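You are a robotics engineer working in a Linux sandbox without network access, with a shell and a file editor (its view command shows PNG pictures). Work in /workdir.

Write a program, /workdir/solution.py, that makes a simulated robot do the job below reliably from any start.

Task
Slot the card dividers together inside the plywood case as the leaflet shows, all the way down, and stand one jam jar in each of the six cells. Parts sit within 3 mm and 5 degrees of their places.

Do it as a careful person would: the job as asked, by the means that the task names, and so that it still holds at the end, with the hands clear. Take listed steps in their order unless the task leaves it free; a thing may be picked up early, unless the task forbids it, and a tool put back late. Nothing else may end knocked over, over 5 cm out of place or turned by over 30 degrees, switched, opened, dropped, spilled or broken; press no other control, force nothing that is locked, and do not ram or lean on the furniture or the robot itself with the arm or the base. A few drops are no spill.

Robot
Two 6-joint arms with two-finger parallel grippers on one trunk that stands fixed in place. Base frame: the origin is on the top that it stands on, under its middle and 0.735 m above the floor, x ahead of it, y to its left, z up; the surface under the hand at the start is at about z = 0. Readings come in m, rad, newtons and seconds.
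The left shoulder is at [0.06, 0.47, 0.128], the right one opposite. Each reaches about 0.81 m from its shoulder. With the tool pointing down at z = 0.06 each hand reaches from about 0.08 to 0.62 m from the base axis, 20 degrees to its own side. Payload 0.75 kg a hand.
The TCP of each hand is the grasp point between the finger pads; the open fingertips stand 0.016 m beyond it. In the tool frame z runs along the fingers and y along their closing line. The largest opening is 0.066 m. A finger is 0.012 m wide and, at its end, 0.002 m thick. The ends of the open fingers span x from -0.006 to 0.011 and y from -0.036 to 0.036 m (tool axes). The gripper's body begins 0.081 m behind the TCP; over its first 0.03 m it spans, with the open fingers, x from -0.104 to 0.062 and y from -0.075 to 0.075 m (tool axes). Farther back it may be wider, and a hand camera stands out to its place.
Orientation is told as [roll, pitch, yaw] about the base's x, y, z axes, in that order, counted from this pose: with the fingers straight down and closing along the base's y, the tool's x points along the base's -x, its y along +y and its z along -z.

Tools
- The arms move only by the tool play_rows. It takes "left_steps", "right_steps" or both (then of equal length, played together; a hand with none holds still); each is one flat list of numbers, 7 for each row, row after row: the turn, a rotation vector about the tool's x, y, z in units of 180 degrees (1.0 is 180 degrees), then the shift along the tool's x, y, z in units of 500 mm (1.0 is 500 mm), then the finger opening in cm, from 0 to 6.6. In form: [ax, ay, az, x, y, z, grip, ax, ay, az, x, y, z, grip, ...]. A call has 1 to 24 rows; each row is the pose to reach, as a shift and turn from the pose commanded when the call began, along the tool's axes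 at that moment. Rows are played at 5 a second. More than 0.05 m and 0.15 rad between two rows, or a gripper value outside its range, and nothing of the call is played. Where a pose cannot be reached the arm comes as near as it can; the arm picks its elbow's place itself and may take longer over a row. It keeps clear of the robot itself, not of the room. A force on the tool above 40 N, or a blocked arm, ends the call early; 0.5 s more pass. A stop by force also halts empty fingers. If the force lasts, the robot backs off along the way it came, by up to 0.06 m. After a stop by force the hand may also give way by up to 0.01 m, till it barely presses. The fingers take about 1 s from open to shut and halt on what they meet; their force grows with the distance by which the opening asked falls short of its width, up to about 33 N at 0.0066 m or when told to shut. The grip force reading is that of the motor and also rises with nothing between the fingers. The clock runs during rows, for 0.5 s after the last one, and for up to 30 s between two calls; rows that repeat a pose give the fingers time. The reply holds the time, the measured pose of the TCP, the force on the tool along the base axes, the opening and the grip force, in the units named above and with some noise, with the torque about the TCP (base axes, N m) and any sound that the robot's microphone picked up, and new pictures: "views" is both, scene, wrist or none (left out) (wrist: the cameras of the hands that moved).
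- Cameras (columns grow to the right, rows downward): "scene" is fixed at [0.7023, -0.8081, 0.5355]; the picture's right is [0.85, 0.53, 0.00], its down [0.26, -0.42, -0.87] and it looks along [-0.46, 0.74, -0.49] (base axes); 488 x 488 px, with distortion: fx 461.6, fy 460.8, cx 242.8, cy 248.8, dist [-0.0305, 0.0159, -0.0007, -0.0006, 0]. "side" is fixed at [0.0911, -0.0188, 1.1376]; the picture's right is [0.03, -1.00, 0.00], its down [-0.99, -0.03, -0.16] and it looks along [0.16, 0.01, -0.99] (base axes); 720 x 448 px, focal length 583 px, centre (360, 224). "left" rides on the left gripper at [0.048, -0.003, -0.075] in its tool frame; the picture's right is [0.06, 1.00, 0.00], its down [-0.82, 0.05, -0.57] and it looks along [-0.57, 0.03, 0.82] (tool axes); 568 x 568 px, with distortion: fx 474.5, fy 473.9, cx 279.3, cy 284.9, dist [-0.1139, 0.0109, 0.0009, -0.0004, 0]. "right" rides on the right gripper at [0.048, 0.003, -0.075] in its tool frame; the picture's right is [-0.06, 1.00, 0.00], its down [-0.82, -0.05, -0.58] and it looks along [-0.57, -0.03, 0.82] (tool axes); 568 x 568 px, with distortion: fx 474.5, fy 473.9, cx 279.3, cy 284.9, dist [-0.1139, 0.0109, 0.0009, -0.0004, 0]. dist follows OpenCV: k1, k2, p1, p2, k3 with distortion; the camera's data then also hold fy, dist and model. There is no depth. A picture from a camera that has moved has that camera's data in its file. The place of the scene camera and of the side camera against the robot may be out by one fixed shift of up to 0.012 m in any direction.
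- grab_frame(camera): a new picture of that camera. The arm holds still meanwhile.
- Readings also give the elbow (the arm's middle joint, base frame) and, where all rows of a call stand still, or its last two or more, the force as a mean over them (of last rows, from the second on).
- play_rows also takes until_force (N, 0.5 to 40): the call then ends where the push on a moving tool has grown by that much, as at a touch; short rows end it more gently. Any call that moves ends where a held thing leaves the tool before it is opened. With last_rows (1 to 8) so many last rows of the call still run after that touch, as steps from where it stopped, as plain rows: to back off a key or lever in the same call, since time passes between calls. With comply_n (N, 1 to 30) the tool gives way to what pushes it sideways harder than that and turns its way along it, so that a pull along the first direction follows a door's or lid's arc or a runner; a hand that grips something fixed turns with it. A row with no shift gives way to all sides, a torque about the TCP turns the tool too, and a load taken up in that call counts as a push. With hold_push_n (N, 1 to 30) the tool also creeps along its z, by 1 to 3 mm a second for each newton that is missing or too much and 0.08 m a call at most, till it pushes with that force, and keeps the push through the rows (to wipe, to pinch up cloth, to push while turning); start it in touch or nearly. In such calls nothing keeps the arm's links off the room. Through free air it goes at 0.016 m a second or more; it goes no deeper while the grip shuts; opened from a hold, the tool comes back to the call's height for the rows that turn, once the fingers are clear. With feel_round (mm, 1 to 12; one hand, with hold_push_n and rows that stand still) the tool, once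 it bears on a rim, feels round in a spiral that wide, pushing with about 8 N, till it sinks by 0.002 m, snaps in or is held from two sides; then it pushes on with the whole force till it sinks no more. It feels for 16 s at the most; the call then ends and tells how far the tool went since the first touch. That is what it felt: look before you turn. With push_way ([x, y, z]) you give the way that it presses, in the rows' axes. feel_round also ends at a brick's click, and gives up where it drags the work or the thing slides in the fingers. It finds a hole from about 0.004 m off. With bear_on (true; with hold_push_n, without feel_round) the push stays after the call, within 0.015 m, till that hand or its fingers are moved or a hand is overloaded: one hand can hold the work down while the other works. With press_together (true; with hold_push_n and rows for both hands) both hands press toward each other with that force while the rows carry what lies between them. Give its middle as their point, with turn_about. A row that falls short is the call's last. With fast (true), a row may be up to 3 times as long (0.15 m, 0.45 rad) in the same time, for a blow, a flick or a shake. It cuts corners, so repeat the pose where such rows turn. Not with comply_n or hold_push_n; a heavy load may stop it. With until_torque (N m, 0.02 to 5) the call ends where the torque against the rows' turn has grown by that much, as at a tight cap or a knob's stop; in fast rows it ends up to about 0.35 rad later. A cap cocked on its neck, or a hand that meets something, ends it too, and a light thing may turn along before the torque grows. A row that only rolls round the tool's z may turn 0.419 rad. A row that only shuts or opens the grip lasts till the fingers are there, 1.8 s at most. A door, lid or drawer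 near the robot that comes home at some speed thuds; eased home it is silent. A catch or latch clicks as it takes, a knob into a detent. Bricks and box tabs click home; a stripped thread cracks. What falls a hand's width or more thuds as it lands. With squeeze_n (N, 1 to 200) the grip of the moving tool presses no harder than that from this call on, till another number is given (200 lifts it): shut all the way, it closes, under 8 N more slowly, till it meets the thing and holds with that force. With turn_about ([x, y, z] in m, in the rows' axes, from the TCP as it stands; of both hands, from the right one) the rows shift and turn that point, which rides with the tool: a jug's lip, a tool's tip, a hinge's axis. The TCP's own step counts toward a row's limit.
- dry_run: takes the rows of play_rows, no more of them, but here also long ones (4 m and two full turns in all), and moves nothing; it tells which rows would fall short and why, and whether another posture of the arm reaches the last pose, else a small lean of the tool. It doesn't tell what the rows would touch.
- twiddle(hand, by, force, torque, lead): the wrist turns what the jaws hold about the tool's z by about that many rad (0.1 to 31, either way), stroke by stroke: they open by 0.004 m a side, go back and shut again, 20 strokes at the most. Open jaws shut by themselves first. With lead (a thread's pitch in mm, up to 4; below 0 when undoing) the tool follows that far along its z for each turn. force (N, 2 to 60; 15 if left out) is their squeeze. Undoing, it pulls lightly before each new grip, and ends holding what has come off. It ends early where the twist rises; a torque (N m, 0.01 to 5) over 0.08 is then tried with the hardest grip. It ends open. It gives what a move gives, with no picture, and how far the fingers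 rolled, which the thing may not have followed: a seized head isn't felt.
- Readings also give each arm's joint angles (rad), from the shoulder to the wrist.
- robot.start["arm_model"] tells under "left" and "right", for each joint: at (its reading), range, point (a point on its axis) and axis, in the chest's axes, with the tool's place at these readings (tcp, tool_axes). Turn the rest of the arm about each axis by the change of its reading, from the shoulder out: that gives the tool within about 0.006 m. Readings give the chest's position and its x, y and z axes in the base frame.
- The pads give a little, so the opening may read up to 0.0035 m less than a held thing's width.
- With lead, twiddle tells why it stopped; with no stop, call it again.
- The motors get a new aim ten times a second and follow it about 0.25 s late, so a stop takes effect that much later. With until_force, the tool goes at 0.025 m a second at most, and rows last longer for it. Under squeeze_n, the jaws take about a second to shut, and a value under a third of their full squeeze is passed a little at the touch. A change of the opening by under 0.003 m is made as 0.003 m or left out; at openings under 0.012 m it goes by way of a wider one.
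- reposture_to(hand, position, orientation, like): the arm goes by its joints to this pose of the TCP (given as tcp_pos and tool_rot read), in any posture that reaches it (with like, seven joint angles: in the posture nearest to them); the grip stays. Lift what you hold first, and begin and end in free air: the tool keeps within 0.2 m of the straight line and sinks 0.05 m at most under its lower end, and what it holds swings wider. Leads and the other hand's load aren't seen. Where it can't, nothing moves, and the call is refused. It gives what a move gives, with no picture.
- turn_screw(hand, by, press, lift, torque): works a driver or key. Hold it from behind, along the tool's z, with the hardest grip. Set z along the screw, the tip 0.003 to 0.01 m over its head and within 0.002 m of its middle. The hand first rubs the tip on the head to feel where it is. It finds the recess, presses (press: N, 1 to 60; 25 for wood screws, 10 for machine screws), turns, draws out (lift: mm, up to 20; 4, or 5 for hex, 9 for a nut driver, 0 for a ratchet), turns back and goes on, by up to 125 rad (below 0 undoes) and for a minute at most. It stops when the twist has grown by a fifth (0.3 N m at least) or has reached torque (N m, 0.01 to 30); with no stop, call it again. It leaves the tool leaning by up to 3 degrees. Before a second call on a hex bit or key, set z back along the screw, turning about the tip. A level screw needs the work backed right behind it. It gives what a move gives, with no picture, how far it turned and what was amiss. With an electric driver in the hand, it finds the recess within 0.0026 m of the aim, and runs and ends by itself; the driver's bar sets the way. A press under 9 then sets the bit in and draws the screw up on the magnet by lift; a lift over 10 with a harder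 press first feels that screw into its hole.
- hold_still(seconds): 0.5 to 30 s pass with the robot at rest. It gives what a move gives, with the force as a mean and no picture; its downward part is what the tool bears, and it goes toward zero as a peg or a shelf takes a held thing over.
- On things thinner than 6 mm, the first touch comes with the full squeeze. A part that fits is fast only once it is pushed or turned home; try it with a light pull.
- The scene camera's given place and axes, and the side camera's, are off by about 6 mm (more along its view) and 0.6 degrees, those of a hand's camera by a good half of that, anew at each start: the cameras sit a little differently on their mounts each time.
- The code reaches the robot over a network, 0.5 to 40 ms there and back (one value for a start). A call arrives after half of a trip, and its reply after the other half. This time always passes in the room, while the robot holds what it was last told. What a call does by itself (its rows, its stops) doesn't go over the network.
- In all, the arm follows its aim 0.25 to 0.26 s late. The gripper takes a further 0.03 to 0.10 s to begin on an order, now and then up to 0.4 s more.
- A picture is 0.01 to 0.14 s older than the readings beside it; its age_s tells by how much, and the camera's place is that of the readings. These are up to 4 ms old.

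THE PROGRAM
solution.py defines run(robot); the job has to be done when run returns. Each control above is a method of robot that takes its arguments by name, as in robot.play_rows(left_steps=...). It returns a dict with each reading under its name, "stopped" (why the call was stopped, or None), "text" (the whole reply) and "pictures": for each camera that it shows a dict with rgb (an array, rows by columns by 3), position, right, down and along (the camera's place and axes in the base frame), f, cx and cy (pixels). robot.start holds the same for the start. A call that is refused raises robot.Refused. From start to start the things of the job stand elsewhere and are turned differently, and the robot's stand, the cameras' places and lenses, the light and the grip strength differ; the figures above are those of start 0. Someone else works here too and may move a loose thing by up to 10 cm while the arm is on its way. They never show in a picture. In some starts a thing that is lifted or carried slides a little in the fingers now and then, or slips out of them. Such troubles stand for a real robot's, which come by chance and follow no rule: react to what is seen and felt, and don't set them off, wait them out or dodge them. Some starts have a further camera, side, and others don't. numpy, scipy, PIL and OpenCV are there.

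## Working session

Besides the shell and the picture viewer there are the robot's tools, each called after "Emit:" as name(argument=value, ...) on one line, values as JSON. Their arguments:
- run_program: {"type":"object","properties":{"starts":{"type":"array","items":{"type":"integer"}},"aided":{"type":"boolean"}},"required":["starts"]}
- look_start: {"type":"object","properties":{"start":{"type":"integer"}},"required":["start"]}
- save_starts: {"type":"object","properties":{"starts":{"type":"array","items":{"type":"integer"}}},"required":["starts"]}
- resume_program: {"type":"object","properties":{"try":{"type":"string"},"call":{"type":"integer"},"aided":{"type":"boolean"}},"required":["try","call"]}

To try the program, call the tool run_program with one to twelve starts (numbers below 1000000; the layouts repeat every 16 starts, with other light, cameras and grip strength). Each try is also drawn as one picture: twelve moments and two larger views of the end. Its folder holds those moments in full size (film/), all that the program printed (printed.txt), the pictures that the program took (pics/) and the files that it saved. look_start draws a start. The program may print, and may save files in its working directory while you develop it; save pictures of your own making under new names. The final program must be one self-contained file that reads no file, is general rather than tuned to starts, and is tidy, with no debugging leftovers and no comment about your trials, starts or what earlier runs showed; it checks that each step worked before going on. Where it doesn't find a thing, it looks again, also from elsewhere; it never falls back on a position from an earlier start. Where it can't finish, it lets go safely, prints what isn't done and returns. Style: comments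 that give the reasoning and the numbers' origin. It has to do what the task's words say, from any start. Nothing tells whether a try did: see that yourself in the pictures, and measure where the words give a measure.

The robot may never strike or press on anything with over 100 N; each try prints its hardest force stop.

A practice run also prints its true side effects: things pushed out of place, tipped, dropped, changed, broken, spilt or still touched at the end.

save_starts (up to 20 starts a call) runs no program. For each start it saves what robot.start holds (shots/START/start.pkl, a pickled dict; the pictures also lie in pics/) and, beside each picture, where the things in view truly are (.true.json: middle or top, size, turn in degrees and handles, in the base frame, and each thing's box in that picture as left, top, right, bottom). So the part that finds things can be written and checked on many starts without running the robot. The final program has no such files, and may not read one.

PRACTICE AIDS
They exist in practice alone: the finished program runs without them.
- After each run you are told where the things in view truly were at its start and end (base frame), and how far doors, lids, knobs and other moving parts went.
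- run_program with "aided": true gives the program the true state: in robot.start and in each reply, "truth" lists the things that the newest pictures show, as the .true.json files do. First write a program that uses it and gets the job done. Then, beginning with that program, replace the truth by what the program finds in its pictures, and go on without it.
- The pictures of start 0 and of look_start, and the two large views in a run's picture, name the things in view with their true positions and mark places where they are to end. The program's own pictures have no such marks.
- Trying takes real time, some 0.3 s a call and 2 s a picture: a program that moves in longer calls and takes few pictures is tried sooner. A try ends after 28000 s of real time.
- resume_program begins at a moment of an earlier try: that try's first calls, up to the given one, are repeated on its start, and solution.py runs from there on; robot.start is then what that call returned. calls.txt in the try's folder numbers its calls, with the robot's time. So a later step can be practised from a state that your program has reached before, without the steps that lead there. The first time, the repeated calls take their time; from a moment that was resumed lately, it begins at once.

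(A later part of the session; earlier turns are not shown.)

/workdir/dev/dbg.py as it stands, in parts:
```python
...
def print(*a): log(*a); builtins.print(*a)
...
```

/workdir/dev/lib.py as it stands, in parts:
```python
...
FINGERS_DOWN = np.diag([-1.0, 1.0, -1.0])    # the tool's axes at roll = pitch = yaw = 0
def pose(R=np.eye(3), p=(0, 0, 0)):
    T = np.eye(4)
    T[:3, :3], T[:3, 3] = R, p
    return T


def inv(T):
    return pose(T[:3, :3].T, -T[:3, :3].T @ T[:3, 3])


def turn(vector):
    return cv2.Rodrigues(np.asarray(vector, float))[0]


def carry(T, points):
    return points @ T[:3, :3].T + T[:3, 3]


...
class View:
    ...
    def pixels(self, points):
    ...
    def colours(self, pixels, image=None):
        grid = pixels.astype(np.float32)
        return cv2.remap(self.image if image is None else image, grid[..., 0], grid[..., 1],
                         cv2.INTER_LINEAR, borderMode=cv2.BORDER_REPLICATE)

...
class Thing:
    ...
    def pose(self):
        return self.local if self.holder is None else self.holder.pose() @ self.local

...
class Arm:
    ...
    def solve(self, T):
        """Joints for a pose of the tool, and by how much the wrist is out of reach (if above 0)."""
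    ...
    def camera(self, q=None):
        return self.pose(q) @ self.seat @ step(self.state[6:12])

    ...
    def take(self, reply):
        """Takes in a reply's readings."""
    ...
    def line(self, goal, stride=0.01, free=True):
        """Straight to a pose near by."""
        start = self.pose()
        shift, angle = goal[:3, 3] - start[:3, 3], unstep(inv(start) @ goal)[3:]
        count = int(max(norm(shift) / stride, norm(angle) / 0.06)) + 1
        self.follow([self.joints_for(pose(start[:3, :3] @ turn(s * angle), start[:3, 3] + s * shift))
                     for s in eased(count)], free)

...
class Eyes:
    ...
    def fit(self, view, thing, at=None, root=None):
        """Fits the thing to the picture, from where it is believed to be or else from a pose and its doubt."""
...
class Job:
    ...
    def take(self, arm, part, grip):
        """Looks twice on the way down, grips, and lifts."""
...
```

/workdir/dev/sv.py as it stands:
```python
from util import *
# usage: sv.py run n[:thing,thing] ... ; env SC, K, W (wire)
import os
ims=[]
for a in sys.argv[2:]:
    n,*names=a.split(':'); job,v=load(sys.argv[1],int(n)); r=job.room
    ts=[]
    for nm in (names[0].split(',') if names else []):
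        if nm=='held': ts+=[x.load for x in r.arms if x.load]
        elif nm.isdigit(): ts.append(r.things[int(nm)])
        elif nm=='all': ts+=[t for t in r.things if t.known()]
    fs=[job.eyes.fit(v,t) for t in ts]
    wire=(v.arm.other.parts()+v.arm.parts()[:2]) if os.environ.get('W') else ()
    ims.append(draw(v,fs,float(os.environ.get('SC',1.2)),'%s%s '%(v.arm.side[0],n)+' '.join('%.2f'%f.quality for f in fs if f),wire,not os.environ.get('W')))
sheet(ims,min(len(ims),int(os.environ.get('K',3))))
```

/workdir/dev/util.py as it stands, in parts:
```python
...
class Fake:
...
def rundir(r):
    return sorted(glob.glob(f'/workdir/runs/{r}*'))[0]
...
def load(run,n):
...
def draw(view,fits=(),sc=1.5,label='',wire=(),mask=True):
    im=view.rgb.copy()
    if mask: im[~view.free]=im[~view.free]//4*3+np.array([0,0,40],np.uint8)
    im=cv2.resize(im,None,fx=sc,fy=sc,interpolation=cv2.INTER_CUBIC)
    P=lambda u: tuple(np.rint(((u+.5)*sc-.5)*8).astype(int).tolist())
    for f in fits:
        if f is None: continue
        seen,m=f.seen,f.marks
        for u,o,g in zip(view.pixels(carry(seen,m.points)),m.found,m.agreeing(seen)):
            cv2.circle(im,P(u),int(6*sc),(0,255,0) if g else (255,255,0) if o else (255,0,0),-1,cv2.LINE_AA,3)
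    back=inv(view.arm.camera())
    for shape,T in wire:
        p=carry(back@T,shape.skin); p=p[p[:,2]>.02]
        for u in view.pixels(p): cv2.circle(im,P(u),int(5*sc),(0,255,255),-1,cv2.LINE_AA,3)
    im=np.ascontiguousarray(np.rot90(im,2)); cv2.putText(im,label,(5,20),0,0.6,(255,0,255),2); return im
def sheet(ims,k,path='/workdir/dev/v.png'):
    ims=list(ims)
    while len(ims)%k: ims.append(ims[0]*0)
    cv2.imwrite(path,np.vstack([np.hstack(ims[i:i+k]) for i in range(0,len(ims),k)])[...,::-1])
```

```bash
cd /workdir/dev; cat > t17.py <<'E'
from util import *
def series(run):
    d=rundir(run); C=pickle.load(open(d+'/calls.pkl','rb')); job=Job(Fake(pickle.load(open(d+'/start.pkl','rb')))); out={'left':[],'right':[]}; cmd={}
    for i,(n,kw,r) in enumerate(C,1):
        if n=='grab_frame': continue
        for a in job.room.arms:
            a.take(r); s=a.side; rows=None
            if n=='reposture_to' and kw['hand']==s:
                cmd[s]=pose(Rotation.from_euler('xyz',kw['orientation']).as_matrix()@FINGERS_DOWN,kw['position']); rows=[a.solve(cmd[s])[0]]
            elif n=='play_rows' and s+'_steps' in kw and s in cmd:
                R=np.reshape(kw[s+'_steps'],(-1,7)); Ts=[cmd[s]@pose(turn(x[:3]*np.pi),x[3:6]*.5) for x in R]; cmd[s]=Ts[-1]; rows=[a.solve(T)[0] for T in Ts]
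            if s in cmd: out[s].append(dict(i=i,t=r['time_s'],rows=rows,cmd=a.solve(cmd[s])[0],q=a.joints.copy(),w=a.width,F=r[s+'_force'],p=a.read[:3,3].copy(),n=n))
    return out
if __name__=='__main__':
    o=series(sys.argv[1])[sys.argv[2]]; a,b=map(int,sys.argv[3:5]); last=None
    f=lambda v:' '.join('%6.1f'%x for x in v*1000)
    for e in o:
        if a<=e['i']<=b and last: print(e['i'],'%2d'%(len(e['rows']) if e['rows'] else 0),'dcmd',f(np.clip(e['cmd']-last['cmd'],-.999,.999)[:5]),'| dq',f(np.clip(e['q']-last['q'],-.999,.999)[:5]),'| lag',f((e['cmd']-e['q'])[:6]))
        last=e
E
python3 t17.py 007_start3 right 911 952; python3 t17.py 007_start3 left 210 241
```

```text
911  6 dcmd   -2.6   22.5   28.4  -11.6  -50.3 | dq   -1.5   23.2   21.9  -11.4  -43.8 | lag    1.3    1.5    0.6   -1.8   -8.5    2.5
912  6 dcmd   -1.5    8.0   12.7    9.2  -20.7 | dq    0.3   11.5   14.2    2.1  -25.9 | lag   -0.6   -2.0   -0.8    5.3   -3.3    0.0
913  6 dcmd    0.3    7.8   12.8   -4.2  -20.4 | dq   -1.3    9.1   14.6    4.1  -21.2 | lag    1.0   -3.3   -2.7   -3.0   -2.5    1.4
914  6 dcmd    3.5    8.6   11.3   -2.9  -21.2 | dq    0.3    4.9   12.0   -0.2  -22.8 | lag    4.3    0.5   -3.4   -5.6   -0.9    3.4
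915  6 dcmd    2.8   12.3   11.1   -4.4  -21.1 | dq    0.0   14.4   10.0   -2.3  -19.1 | lag    7.1   -1.5   -2.2   -7.7   -2.9   11.1
916  3 dcmd    0.0    0.0    0.0    0.0    0.0 | dq    2.9    1.0    1.1   -5.7   -1.5 | lag    4.3   -2.5   -3.3   -2.0   -1.4    2.0
917  9 dcmd    1.2  -60.9  -58.2   -2.0   92.2 | dq    3.7  -36.1  -47.8   -4.0   96.5 | lag    1.8  -27.3  -13.6    0.0   -5.8   -1.7
918 11 dcmd   -3.2  -80.8 -239.4    6.8  320.2 | dq   -3.3  -81.8 -237.2    8.7  318.1 | lag    1.8  -26.4  -15.8   -1.8   -3.7   -0.2
919 17 dcmd  750.4  641.0 -989.5  -28.2  369.4 | dq  749.0  628.7 -997.1  -25.7  369.4 | lag    3.2  -14.1   -8.2   -4.4   -3.7    5.3
920  9 dcmd  186.8   78.1  -14.9   -4.7  -85.0 | dq  190.5  105.0  -11.9   -7.2  -90.5 | lag   -0.5  -41.0  -11.2   -2.0    1.8    6.7
921  0 dcmd    0.0    0.0    0.0    0.0    0.0 | dq   -0.5   -0.7   -2.4   -0.3    2.2 | lag   -0.0  -40.2   -8.8   -1.6   -0.4    6.3
922  0 dcmd    0.0    0.0    0.0    0.0    0.0 | dq   -0.0   -0.4   -0.1    0.0    0.4 | lag   -0.0  -39.9   -8.7   -1.6   -0.8    6.4
924  0 dcmd    0.0    0.0    0.0    0.0    0.0 | dq   -0.2   -3.7    2.9   -0.6   -1.1 | lag    0.2  -36.1  -11.7   -1.0    0.3    6.6
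925  0 dcmd    0.0    0.0    0.0    0.0    0.0 | dq    0.0    0.3   -1.5   -0.0    1.2 | lag    0.2  -36.5  -10.1   -1.0   -0.9    6.7
927  0 dcmd    0.0    0.0    0.0    0.0    0.0 | dq    0.3   -3.5    2.8    0.3   -1.5 | lag   -0.1  -32.9  -13.0   -1.4    0.6    6.3
928  0 dcmd    0.0    0.0    0.0    0.0    0.0 | dq   -0.1   -1.0    0.1   -0.3   -0.1 | lag   -0.0  -31.9  -13.1   -1.1    0.7    6.5
929  0 dcmd    0.0    0.0    0.0    0.0    0.0 | dq   -0.7   -3.8    4.3    0.5   -2.8 | lag    0.7  -28.2  -17.4   -1.6    3.5    7.1
930  0 dcmd    0.0    0.0    0.0    0.0    0.0 | dq    0.0    0.2   -1.0   -0.0    0.8 | lag    0.7  -28.4  -16.4   -1.6    2.6    7.2
932  2 dcmd  -13.4  -32.3   57.6   15.1  -57.3 | dq  -11.1  -17.2   44.5   12.6  -47.7 | lag   -1.6  -43.4   -3.2    0.9   -7.0    1.3
933  2 dcmd    7.4   -9.6   31.2   -2.9  -26.6 | dq    3.9   -6.0   23.9   -1.3  -22.8 | lag    1.9  -47.0    4.0   -0.7  -10.8   -2.6
934  2 dcmd   -7.7   -6.1   18.8   -1.3  -14.8 | dq   -1.5  -11.2   28.7    0.8  -19.8 | lag   -4.4  -41.9   -5.9   -2.8   -5.9   -4.5
935  2 dcmd    3.5   11.1    9.2    0.8   -9.6 | dq   -0.3   -2.3   24.2   -0.2  -16.6 | lag   -0.6  -28.5  -20.9   -1.8    1.2    0.8
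936  6 dcmd   -0.3   -2.3   26.5   -0.2  -28.1 | dq   -0.6    0.0    5.2    1.0  -16.0 | lag   -0.3  -30.8    0.4   -2.9  -10.9   -0.2
937  6 dcmd   -0.6  -14.8   28.0    1.0  -23.1 | dq    0.5   -2.9   31.8   -1.7  -30.5 | lag   -1.4  -42.8   -3.4   -0.3   -3.5   -2.3
938  2 dcmd    0.5   12.0   10.3   -1.7   -6.2 | dq   -0.7   -0.1   16.6    0.6  -11.5 | lag   -0.1  -30.7   -9.8   -2.5    1.9   -0.6
939  2 dcmd   -0.7   -0.1    8.4    0.6   -6.9 | dq    0.2   -0.2    3.4   -0.3   -4.1 | lag   -1.1  -30.6   -4.7   -1.6   -0.9   -1.1
940  2 dcmd    0.2   -0.2   13.2   -0.3  -11.0 | dq    0.4   -0.6   21.1   -0.9  -17.1 | lag   -1.3  -30.2  -12.6   -1.0    5.2    0.0
941  2 dcmd    0.4   -0.6    7.1   -0.9   -7.2 | dq   -0.3   -1.0    6.6    1.2   -1.8 | lag   -0.6  -29.8  -12.1   -3.1   -0.2    5.6
942  2 dcmd   -0.3   -1.0   13.7    1.2  -16.5 | dq   -0.1    0.5   17.3   -0.6  -22.9 | lag   -0.8  -31.3  -15.7   -1.4    6.2    3.7
943  2 dcmd   -0.1    0.5   11.3   -0.6  -11.3 | dq    0.0    0.0    0.3   -0.0   -0.3 | lag   -0.9  -30.8   -4.8   -1.9   -4.8   -1.9
944  2 dcmd    0.0    0.0   11.0   -0.0  -11.2 | dq    0.5   -0.7   11.4    0.2   -9.8 | lag   -1.4  -30.1   -5.2   -2.1   -6.2    3.3
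945  6 dcmd    0.5   -0.7   10.7    0.2  -11.1 | dq   -0.3   -1.9   12.9    0.3  -11.1 | lag   -0.6  -28.9   -7.4   -2.2   -6.2    0.1
946  6 dcmd   -0.3   12.9   10.5    0.3  -11.0 | dq    0.4   -0.4   10.6   -0.8  -15.1 | lag   -1.3  -15.6   -7.5   -1.1   -2.1    2.3
947  6 dcmd    0.4    1.0   13.8   -0.8  -14.8 | dq   -0.7    2.3   15.8   -0.0  -18.1 | lag   -0.2  -16.9   -9.5   -1.9    1.3    4.2
948  6 dcmd   -0.7    2.1   21.4   -0.0  -23.5 | dq   -1.1   -0.7   20.4    1.4  -22.2 | lag    0.3  -14.1   -8.5   -3.3    0.0    5.0
949  7 dcmd    3.3    2.8   20.2   -4.9  -23.0 | dq    0.7   -0.0   25.8   -2.4  -25.1 | lag    2.9  -11.3  -14.1   -5.8    2.1    1.1
950  7 dcmd   -3.7    3.5   19.2    3.9  -22.6 | dq    0.1    0.6   18.0    0.2  -23.9 | lag   -1.0   -8.4  -12.9   -2.2    3.4    3.6
951  2 dcmd    0.1   -0.7  -14.6    0.2   11.4 | dq   -0.4   -0.3   -6.2    0.3   13.8 | lag   -0.5   -8.8  -21.3   -2.3    1.0    4.7
952 15 dcmd    3.6   -0.2    9.9    0.3    1.3 | dq    0.0    1.5    3.1   -1.7    1.2 | lag    3.1  -10.5  -14.5   -0.2    1.1   -2.8
210 10 dcmd   -3.2  -90.0 -214.7    3.6  304.8 | dq    1.6  -91.9 -212.7   -1.1  306.8 | lag   -3.3  -17.6  -20.0    4.4    8.8   -4.8
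211 14 dcmd -601.6  447.4 -579.8    4.9  155.6 | dq -601.5  434.0 -584.2    6.6  164.1 | lag   -3.4   -4.2  -15.5    2.7    0.3   -2.4
212  5 dcmd  -68.7   54.0   49.2    0.8  -99.3 | dq  -68.0   55.0   32.3    0.8  -94.3 | lag   -4.0   -5.2    1.4    2.7   -4.6   -5.1
213  0 dcmd    0.0    0.0    0.0    0.0    0.0 | dq   -1.3   -0.0    4.0    0.3   -3.0 | lag   -2.7   -5.2   -2.7    2.4   -1.6   -3.6
214  0 dcmd    0.0    0.0    0.0    0.0    0.0 | dq   -0.1   -0.4    1.2    0.0   -0.8 | lag   -2.5   -4.8   -3.8    2.4   -0.8   -3.4
217  2 dcmd   -2.5  -24.3   13.7   -3.4  -12.1 | dq   -2.5    0.5    9.3   -1.9   -9.3 | lag   -2.6  -29.7    0.6    0.8   -3.7    0.0
218  2 dcmd    3.1   10.5   14.6   -1.9  -15.9 | dq    0.2    0.4   24.0   -0.1  -25.4 | lag    0.2  -19.5   -8.8   -0.9    5.9   -3.9
219  2 dcmd    0.2    0.4   -2.1   -0.1   -6.2 | dq    0.0   -0.0   -0.3   -0.0    0.3 | lag    0.5  -19.1  -10.6   -1.0   -0.6   -2.6
220  2 dcmd    0.0   -0.0   16.8   -0.0  -15.9 | dq   -0.2   -1.2    4.4    0.5  -10.5 | lag    0.7  -18.0    1.7   -1.5   -6.0   -2.2
221  2 dcmd   -0.2   -1.2    6.3    0.5   -4.7 | dq   -0.0    0.2    6.1    0.0   -6.3 | lag    0.5  -19.4    1.9   -1.1   -4.4   -2.3
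222  6 dcmd   -0.0   15.9   11.3    0.0  -11.3 | dq    0.4    3.1   19.2   -2.8  -16.6 | lag    0.1   -6.5   -6.0    1.7    0.8   -2.6
223  2 dcmd    0.4    2.3    5.2    3.9   -8.1 | dq    0.4    3.6    0.3    0.5   -2.0 | lag    0.1   -7.9   -1.1    5.2   -5.2   -2.8
224  2 dcmd    0.4  -11.6   12.9    4.2  -13.6 | dq   -0.9    0.2   11.8    8.1  -13.6 | lag    1.4  -19.7   -0.0    1.2   -5.2    1.3
225  2 dcmd   -0.9   15.2    8.8  -10.3  -12.1 | dq    1.0   -0.4   12.1   -4.2  -17.0 | lag   -0.5   -4.1   -3.3   -4.8   -0.3    4.4
226  2 dcmd    1.0    7.0    6.2    4.0   -7.9 | dq   -0.0    6.8    8.4    0.1  -10.3 | lag    0.5   -3.9   -5.6   -0.9    2.1    1.9
227  2 dcmd   -0.0  -10.7    8.9    0.1  -11.5 | dq    0.3    0.6    6.3    0.1   -6.9 | lag    0.2  -15.2   -3.0   -0.9   -2.4    0.2
228  2 dcmd    0.3   15.9    8.8    0.1  -11.5 | dq   -0.4    3.0   10.2   -1.0  -18.1 | lag    0.9   -2.4   -4.3    0.1    4.2    0.8
229  2 dcmd   -0.4    2.8    8.6   -1.0  -11.4 | dq   -0.1    1.2    9.7    0.1  -10.8 | lag    0.6   -0.8   -5.4   -0.9    3.6    0.7
230  2 dcmd   -0.1    2.9    8.5    0.1  -11.4 | dq   -0.2    2.5    7.5    0.1  -10.0 | lag    0.7   -0.4   -4.4   -0.9    2.2    0.8
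231  6 dcmd   -0.2    6.3   16.6    0.1  -22.9 | dq    0.7   11.3   10.3   -2.3  -14.0 | lag   -0.2   -5.4    1.9    1.5   -6.7   -1.4
232  6 dcmd    0.7    7.0   16.4   -2.3  -23.4 | dq    0.1    6.2   18.6   -0.4  -27.8 | lag    0.3   -4.7   -0.3   -0.4   -2.3   -0.2
233  6 dcmd    0.1    7.5   15.7   -0.4  -23.3 | dq    0.3   11.8   13.4   -0.6  -19.9 | lag    0.2   -8.9    2.0   -0.2   -5.6   -0.4
234  6 dcmd   -4.3   -5.7   15.1    5.4  -23.1 | dq   -0.1   -1.1   18.2    0.7  -24.5 | lag   -3.9  -13.5   -1.2    4.6   -4.3   -0.9
235  6 dcmd    0.0   22.3   14.4   -5.4  -23.0 | dq   -0.4   15.2   15.4    0.3  -26.5 | lag   -3.5   -6.4   -2.1   -1.1   -0.8    0.7
236  6 dcmd    4.0    9.1   13.8    0.3  -22.9 | dq    0.9    5.0   16.0   -0.6  -24.9 | lag   -0.5   -2.3   -4.4   -0.2    1.3    0.7
237  6 dcmd   -4.0    9.6   13.1   -0.6  -22.8 | dq    0.5   15.6    7.5    0.4  -13.9 | lag   -5.0   -8.3    1.2   -1.2   -7.7    0.5
238  2 dcmd    0.0   -6.3    8.8    0.4  -15.8 | dq   -1.9    0.1   12.1    2.4  -21.9 | lag   -3.2  -14.7   -2.0   -3.2   -1.6   -0.6
239  2 dcmd    3.7   18.6    6.2    2.4  -11.4 | dq    0.8    2.4    6.0   -1.4  -10.1 | lag   -0.3    1.5   -1.9    0.6   -3.0    1.1
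240  6 dcmd   -3.7    5.4    6.0   -1.4  -11.4 | dq    0.2    0.1   -0.2   -0.0    0.1 | lag   -4.2    6.8    4.3   -0.8  -14.4   -0.1
241  2 dcmd    4.6  -21.4  -11.8   -0.0   15.9 | dq   -0.2   -0.3    0.0    0.0    0.2 | lag    0.7  -14.3   -7.5   -0.8    1.2    0.4
```

```bash
cd /workdir/dev; cat > t18.py <<'E'
from util import *
ims=[]
for a in sys.argv[2:]:
    n,k=a.split(':'); job,v=load(sys.argv[1],int(n)); j=job.room.things[int(k)]; f=job.eyes.fit(v,j)
    T=inv(v.arm.camera())@j.pose(); c=carry(T,np.array([0,0,.055])); sc=560*c[2]/v.f[0]/.15
    im=draw(v,[f],sc,mask=False); u=(v.size-1-v.pixels(c))*sc
    im=cv2.getRectSubPix(im,(440,560),tuple(map(float,u))); cv2.putText(im,'%s %s'%(n,f and '%.2f'%f.quality),(5,20),0,.6,(255,0,255),2); ims.append(im)
sheet(ims,4)
E
sed -i 's/int(6\*sc)/int(6*min(sc,2.2))/' util.py; python3 t18.py 007_start3 117:13 118:13 119:13 139:14 141:14 143:14 120:13 145:14
```

```text
(no output)
```

View /workdir/dev/v.png

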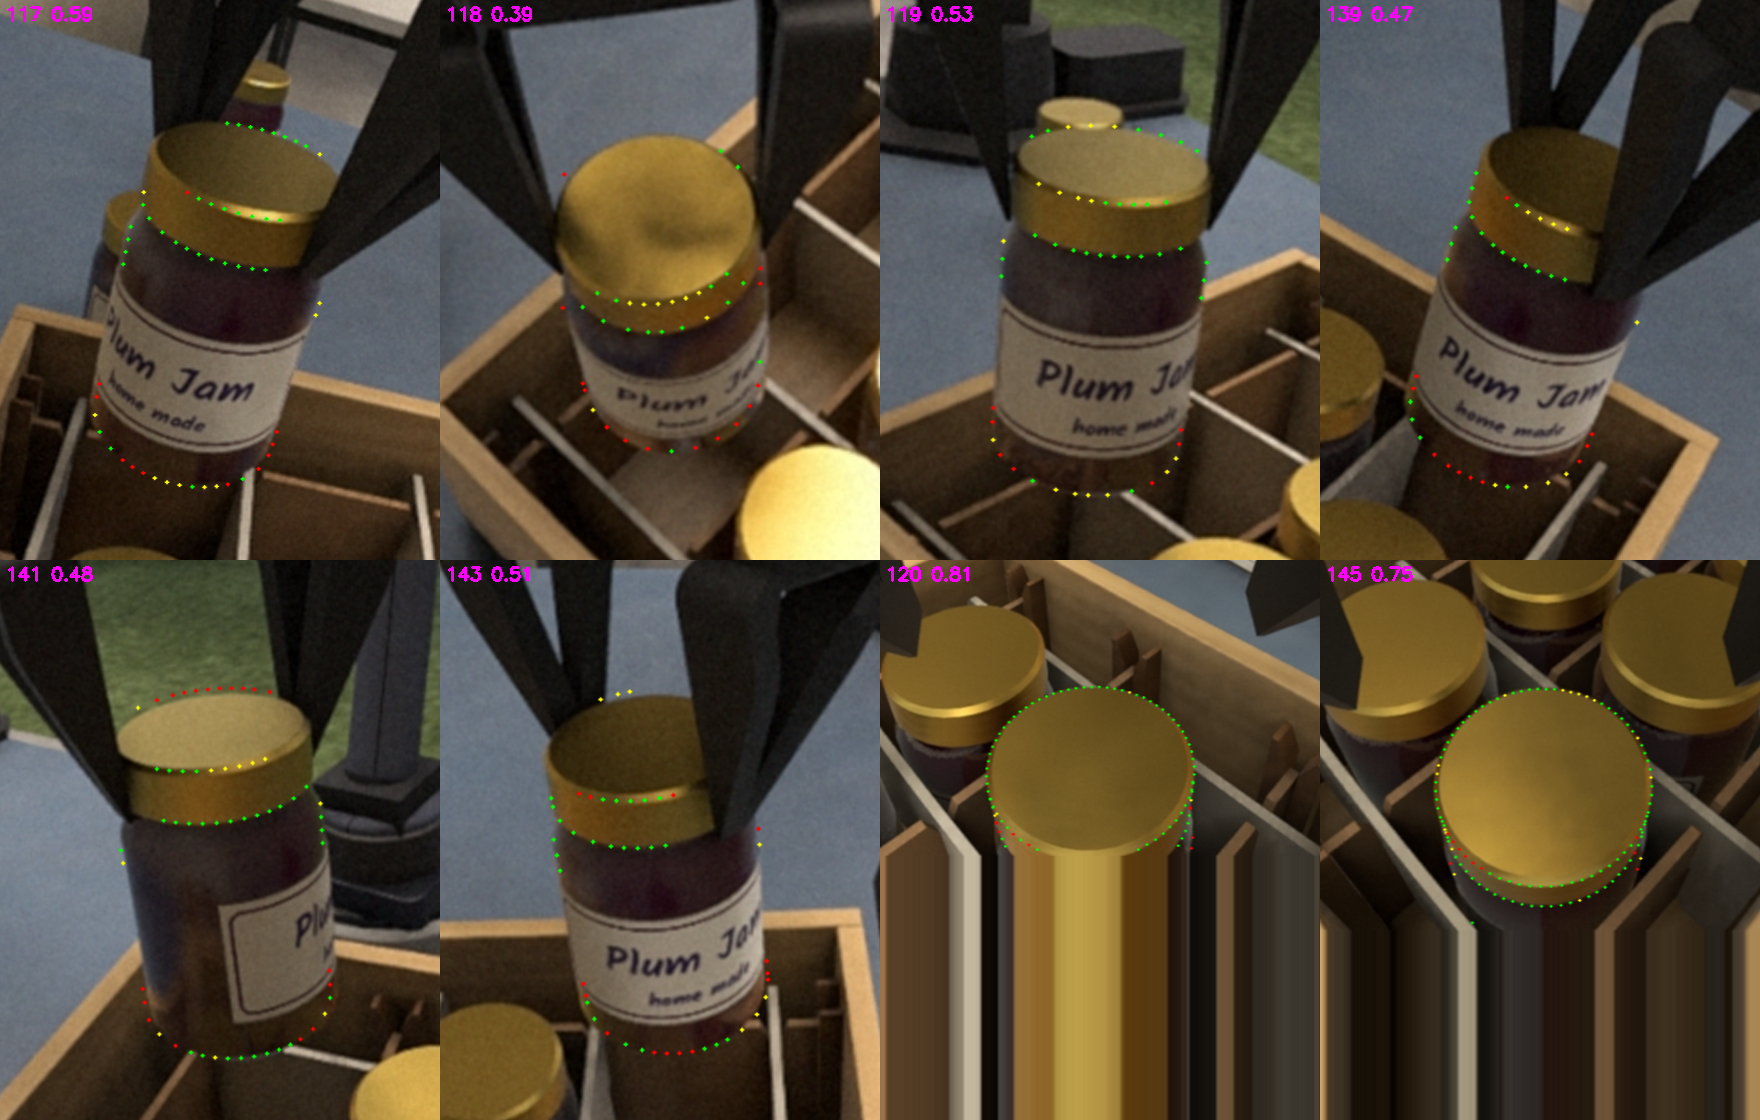

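```bash
cd /workdir/dev; grep -E "track jar|hunt jar" ../runs/007_start8/log.txt | cut -c1-110 | head -64
```

```text
  v19 l hunt jar#10: True n 42 q 0.82  (10) [434.5 -66.4 -0.1]
  v19 l hunt jar#11: False n 31 q 0.26  (9) 
  v20 r hunt jar#11: True n 54 q 0.79  (9) [334.1 -68.2 -0.1]
  v20 r hunt jar#12: False n 31 q 0.65  (8) 
  v21 l hunt jar#12: False n 22 q 0.36  (10) 
  v22 l hunt jar#12: False n 40 q 0.26  (10) 
  v23 r hunt jar#12: True n 54 q 0.81  (9) [395.1 -300.2 -0.1]
  v23 r hunt jar#13: False n 33 q 0.19  (8) 
  v24 r hunt jar#13: True n 52 q 0.76  (9) [268.8 -165.1 -0.1]
  v24 r hunt jar#14: False n 52 q 0.56  (8) 
  v25 l hunt jar#14: False n 25 q 0.29  (9) 
  v26 r hunt jar#14: False n 31 q 0.26  (7) 
  v27 l hunt jar#14: False n 31 q 0.24  (10) 
  v28 r hunt jar#14: False n 34 q 0.22  (9) 
  v29 l hunt jar#14: False n 38 q 0.24  (10) 
  v30 r hunt jar#14: False n 38 q 0.63  (4) 
  v31 l hunt jar#14: False n 30 q 0.24  (4) 
  v32 l hunt jar#14: False n 37 q 0.25  (8) 
  v33 r hunt jar#14: False n 17 q 0.25  (7) 
  v34 l hunt jar#14: False n 30 q 0.24  (10) 
  v35 l hunt jar#14: False n 34 q 0.22  (7) 
  v36 r hunt jar#14: False n 27 q 0.23  (6) 
  v37 r hunt jar#14: True n 54 q 0.74  (5) [147.1 -195.0 -0.1]
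  v37 r hunt jar#15: True n 52 q 0.80  (4) [160.1 -116.2 -0.1]
  v78 l track jar#15: True n 63 q 0.67 s 1 [1.0 -0.7 -1.5 0.3 0.1 0.3]
  v79 l track jar#15: True n 115 q 0.60 s 1 [0.4 -0.5 -0.9 -0.2 0.1 0.2]
  v80 r track jar#15: False n 50 q 0.49 s 1 [-1.1 2.8 0.7 38.0 14.0 -1.5]
  v80 r hunt jar#15: False n 49 q 0.52 s 1 [2.1 -2.2 -1.2 -32.4 -10.5 1.1] (18) 
  v81 r track jar#15: False n 47 q 0.50 s 1 [1.7 0.8 2.0 10.1 -9.4 2.5]
  v81 r hunt jar#15: False n 47 q 0.50 s 1 [1.1 0.8 2.1 11.5 -4.0 1.7] (18) 
  v82 r track jar#15: True n 57 q 0.73 s 2 [1.5 3.8 -0.1 1.6 -10.5 2.0]
  v83 l hunt jar#15: True n 61 q 0.86 s 2 [-0.0 -1.3 0.5 16.1 0.8 0.0] (1) [361.0 123.3 9.5]
  v84 l track jar#11: True n 49 q 0.94 s 1 [0.7 1.3 -1.2 0.2 0.1 0.0]
  v85 l track jar#11: True n 115 q 0.80 s 1 [-0.0 -0.5 -0.4 -0.2 0.1 0.0]
  v86 r track jar#11: True n 60 q 0.71 s 2 [-2.4 3.9 1.8 9.6 1.4 1.0]
  v87 l track jar#11: False n 118 q 0.38 s 5 [5.3 -7.0 -0.2 -0.6 -0.9 0.1]
  v87 l hunt jar#11: False n 116 q 0.61 s 32 [4.1 -5.3 -1.5 0.3 0.3 349.2] (3) 
  v88 r hunt jar#11: True n 52 q 0.73 s 8 [5.1 -5.1 -0.2 0.2 0.2 349.0] (5) [182.7 -49.8 0.0]
  v89 l track jar#11: False n 112 q 0.43 s 0 [0.8 -1.0 -0.4 -0.2 -0.5 0.2]
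  v89 l hunt jar#11: False n 112 q 0.47 s 22 [0.8 -1.2 -0.2 -0.4 -0.3 348.9] (3) 
  v90 r hunt jar#11: True n 52 q 0.75 s 58 [-1.3 2.0 -0.2 0.1 0.2 348.9] (6) [182.4 -47.4 -0.1]
  v91 l track jar#11: False n 113 q 0.43 s 2 [0.7 -3.5 -0.4 -0.6 -0.4 0.4]
  v91 l hunt jar#11: False n 113 q 0.42 s 2 [0.7 -3.4 -0.3 -0.3 -0.3 0.0] (3) 
  v92 r hunt jar#11: True n 52 q 0.80 s 0 [0.4 -0.5 -0.1 0.1 0.1 -0.0] (6) [182.9 -47.7 -0.2]
  v93 l track jar#11: False n 112 q 0.41 s 3 [0.1 -3.1 -1.7 0.5 0.0 0.4]
  v93 l hunt jar#11: False n 113 q 0.44 s 1 [0.1 -3.3 -0.1 -0.5 -0.2 0.0] (3) 
  v94 r hunt jar#11: True n 52 q 0.76 s 0 [0.2 0.3 0.0 -0.0 0.1 0.0] (6) [183.2 -47.2 -0.3]
  v95 l track jar#11: False n 116 q 0.41 s 2 [-0.3 -3.8 -1.2 -0.3 -0.4 0.4]
  v95 l hunt jar#11: False n 116 q 0.41 s 2 [-0.3 -3.7 -0.2 -0.6 -0.5 0.0] (3) 
  v96 r hunt jar#11: True n 52 q 0.73 s 0 [-0.6 -1.0 0.1 -0.1 0.1 -0.0] (6) [182.8 -47.8 -0.4]
  v97 l track jar#11: False n 111 q 0.46 s 2 [0.3 -3.0 -1.2 -0.3 -0.3 0.4]
  v97 l hunt jar#11: False n 111 q 0.45 s 1 [0.3 -2.9 -0.0 -0.7 -0.3 0.1] (3) 
  v98 r hunt jar#11: True n 52 q 0.75 s 0 [0.0 -0.2 0.3 -0.2 -0.0 0.0] (6) [183.0 -47.7 -0.5]
  v99 l track jar#11: False n 116 q 0.42 s 2 [-0.1 -3.2 -1.5 0.1 -0.4 0.4]
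  v99 l hunt jar#11: False n 116 q 0.44 s 1 [-0.0 -3.2 0.3 -1.0 -0.5 0.0] (3) 
  v100 r hunt jar#11: True n 52 q 0.76 s 0 [-0.1 -0.2 0.4 -0.3 0.1 0.0] (6) [183.0 -47.5 -0.6]
  v101 l track jar#11: False n 113 q 0.47 s 3 [-0.1 -3.7 -1.4 -0.2 -0.3 0.5]
  v101 l hunt jar#11: False n 113 q 0.45 s 2 [-0.1 -3.8 0.3 -1.1 -0.4 0.1] (3) 
  v102 r hunt jar#11: True n 52 q 0.78 s 0 [-0.2 -0.2 0.5 -0.5 0.0 0.0] (6) [183.0 -47.3 -0.7]
  v103 l track jar#11: True n 113 q 0.58 s 2 [-0.3 -1.9 -1.3 -0.1 0.4 0.3]
  v104 l track jar#11: True n 126 q 0.61 s 0 [0.1 0.0 0.2 -0.2 0.4 -0.1]
  v105 r track jar#11: True n 52 q 0.60 s 1 [1.0 3.4 0.5 12.3 -1.8 -0.4]
  v106 r track jar#11: False n 47 q 0.30 s 1 [0.0 -0.5 0.6 1.5 1.1 0.1]
  v106 r hunt jar#11: False n 45 q 0.54 s 15 [0.1 1.3 2.4 50.8 8.5 -0.5] (18) 
```

```bash
cd /workdir/dev; W=1 SC=1.1 K=3 python3 sv.py 007_start3 48 49 50 51 52 115:13
```

```text
(no output)
```

View /workdir/dev/v.png

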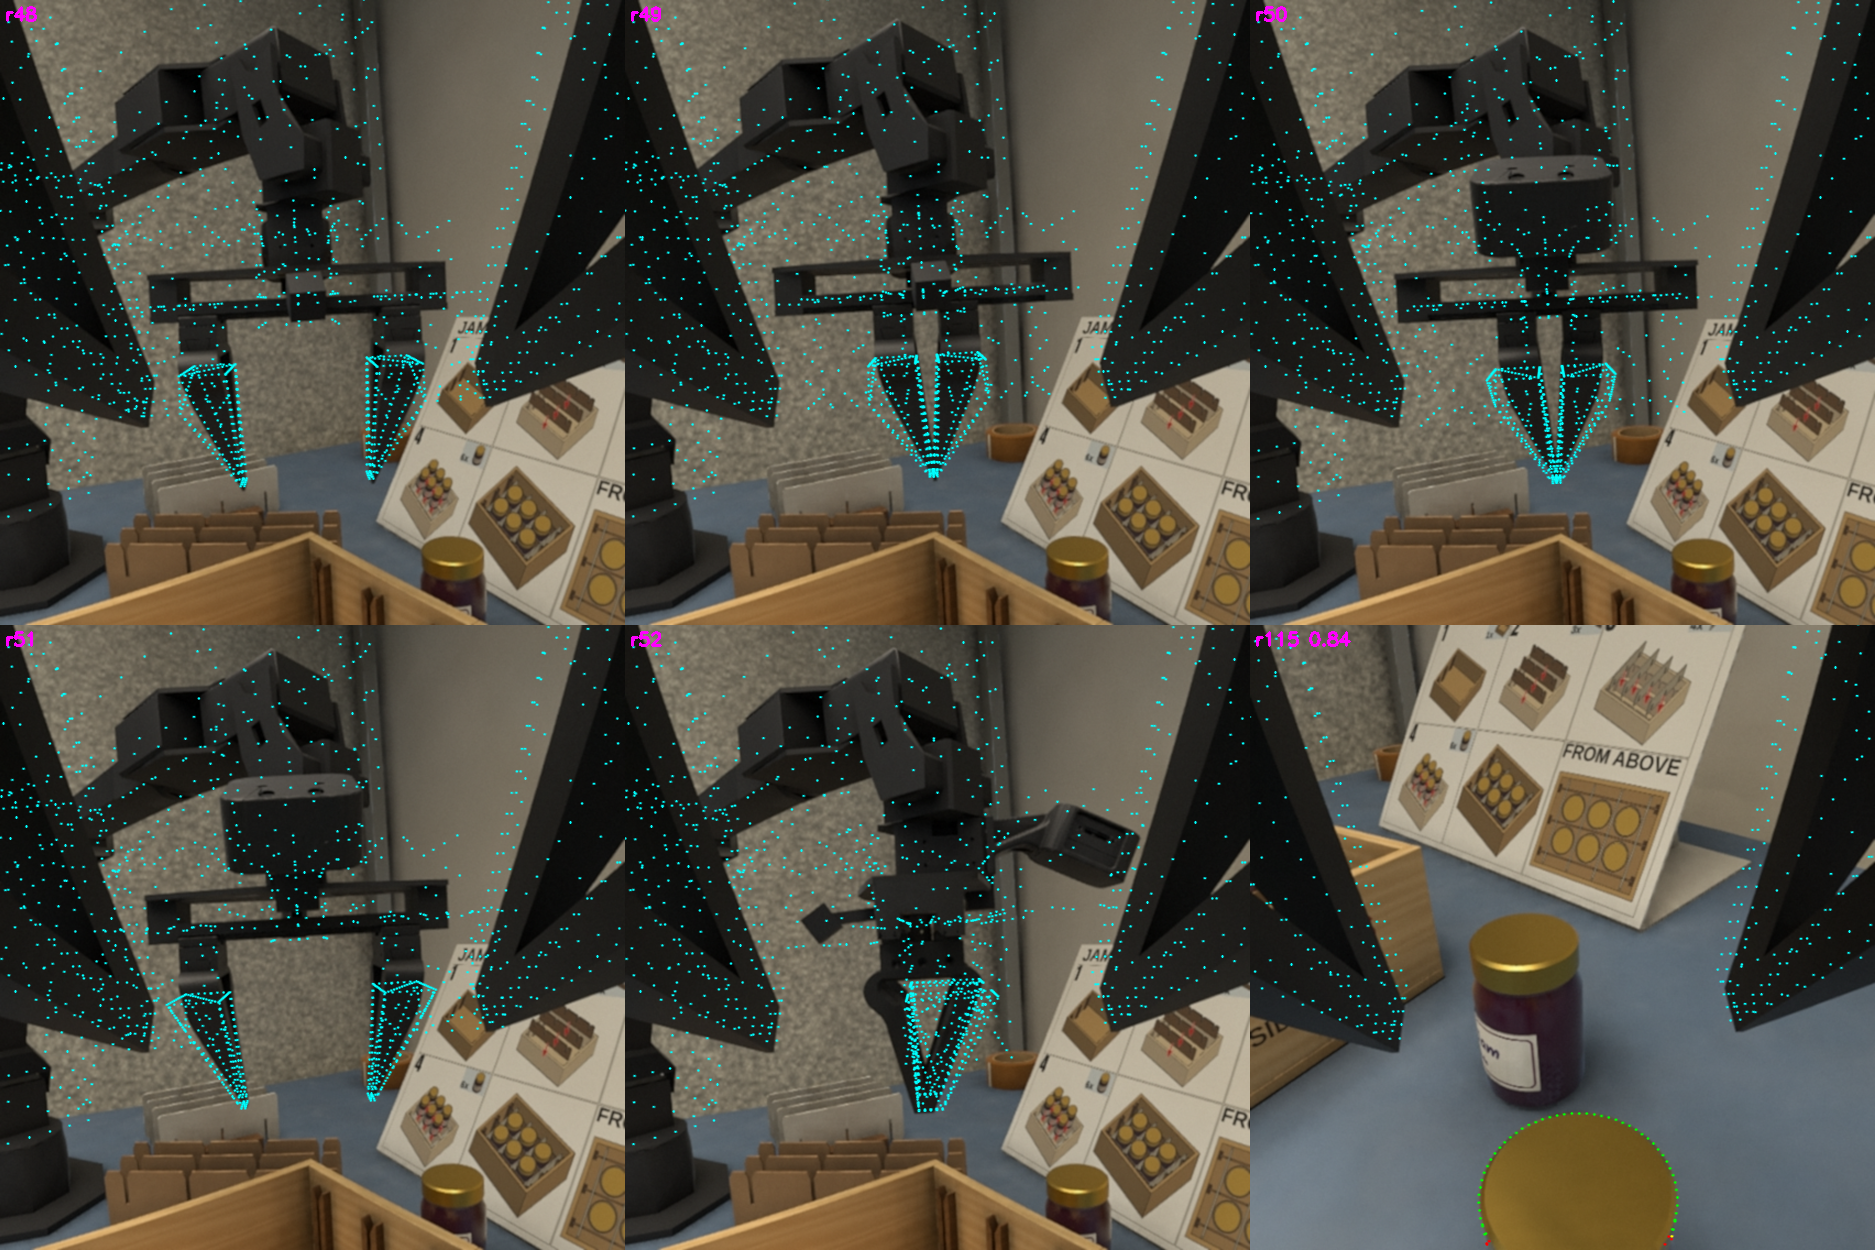

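```bash
cd /workdir/dev; cat > t19.py <<'E'
from util import *
ims=[]
for n,ax,off in((49,Y,0.012),(50,Y,-0.012),(52,X,0.0)):
    job,v=load('007_start3',n); T=inv(v.arm.camera())@job.room.left.pose(); eye=inv(T)[:3,3]; print(n,eye)
    sc=5000; aa,zz=np.meshgrid(np.arange(-.065,.065,1/sc) if n!=52 else np.arange(-.125,.075,1/sc),np.arange(-.16,.025,1/sc))
    o=off*X if n!=52 else np.sign(eye[1])*0.025*Y
    P=carry(T,aa[...,None]*ax+zz[...,None]*Z+o); im=v.colours(v.pixels(P),v.rgb.astype(np.float32)); im=(255*(im/255)**.5).astype(np.uint8)
    for k in range(-16,8):
        c=int(round((k/100-aa[0,0])*sc)); cv2.line(im,(c,0),(c,2000),(255,255,0) if k else (255,0,0),1); cv2.putText(im,str(k),(c+2,12),0,.4,(255,0,255),1)
        r=int(round((k/100-zz[0,0])*sc)); cv2.line(im,(0,r),(2000,r),(255,255,0) if k else (255,0,0),1); cv2.putText(im,str(k),(2,r-2),0,.4,(255,0,255),1)
    ims.append(im)
cv2.imwrite('v.png',np.hstack(ims)[...,::-1])
E
python3 t19.py
```

```text
49 [ 0.27 -0.   -0.07]
50 [-0.27  0.   -0.08]
52 [-0.   -0.27 -0.07]
```

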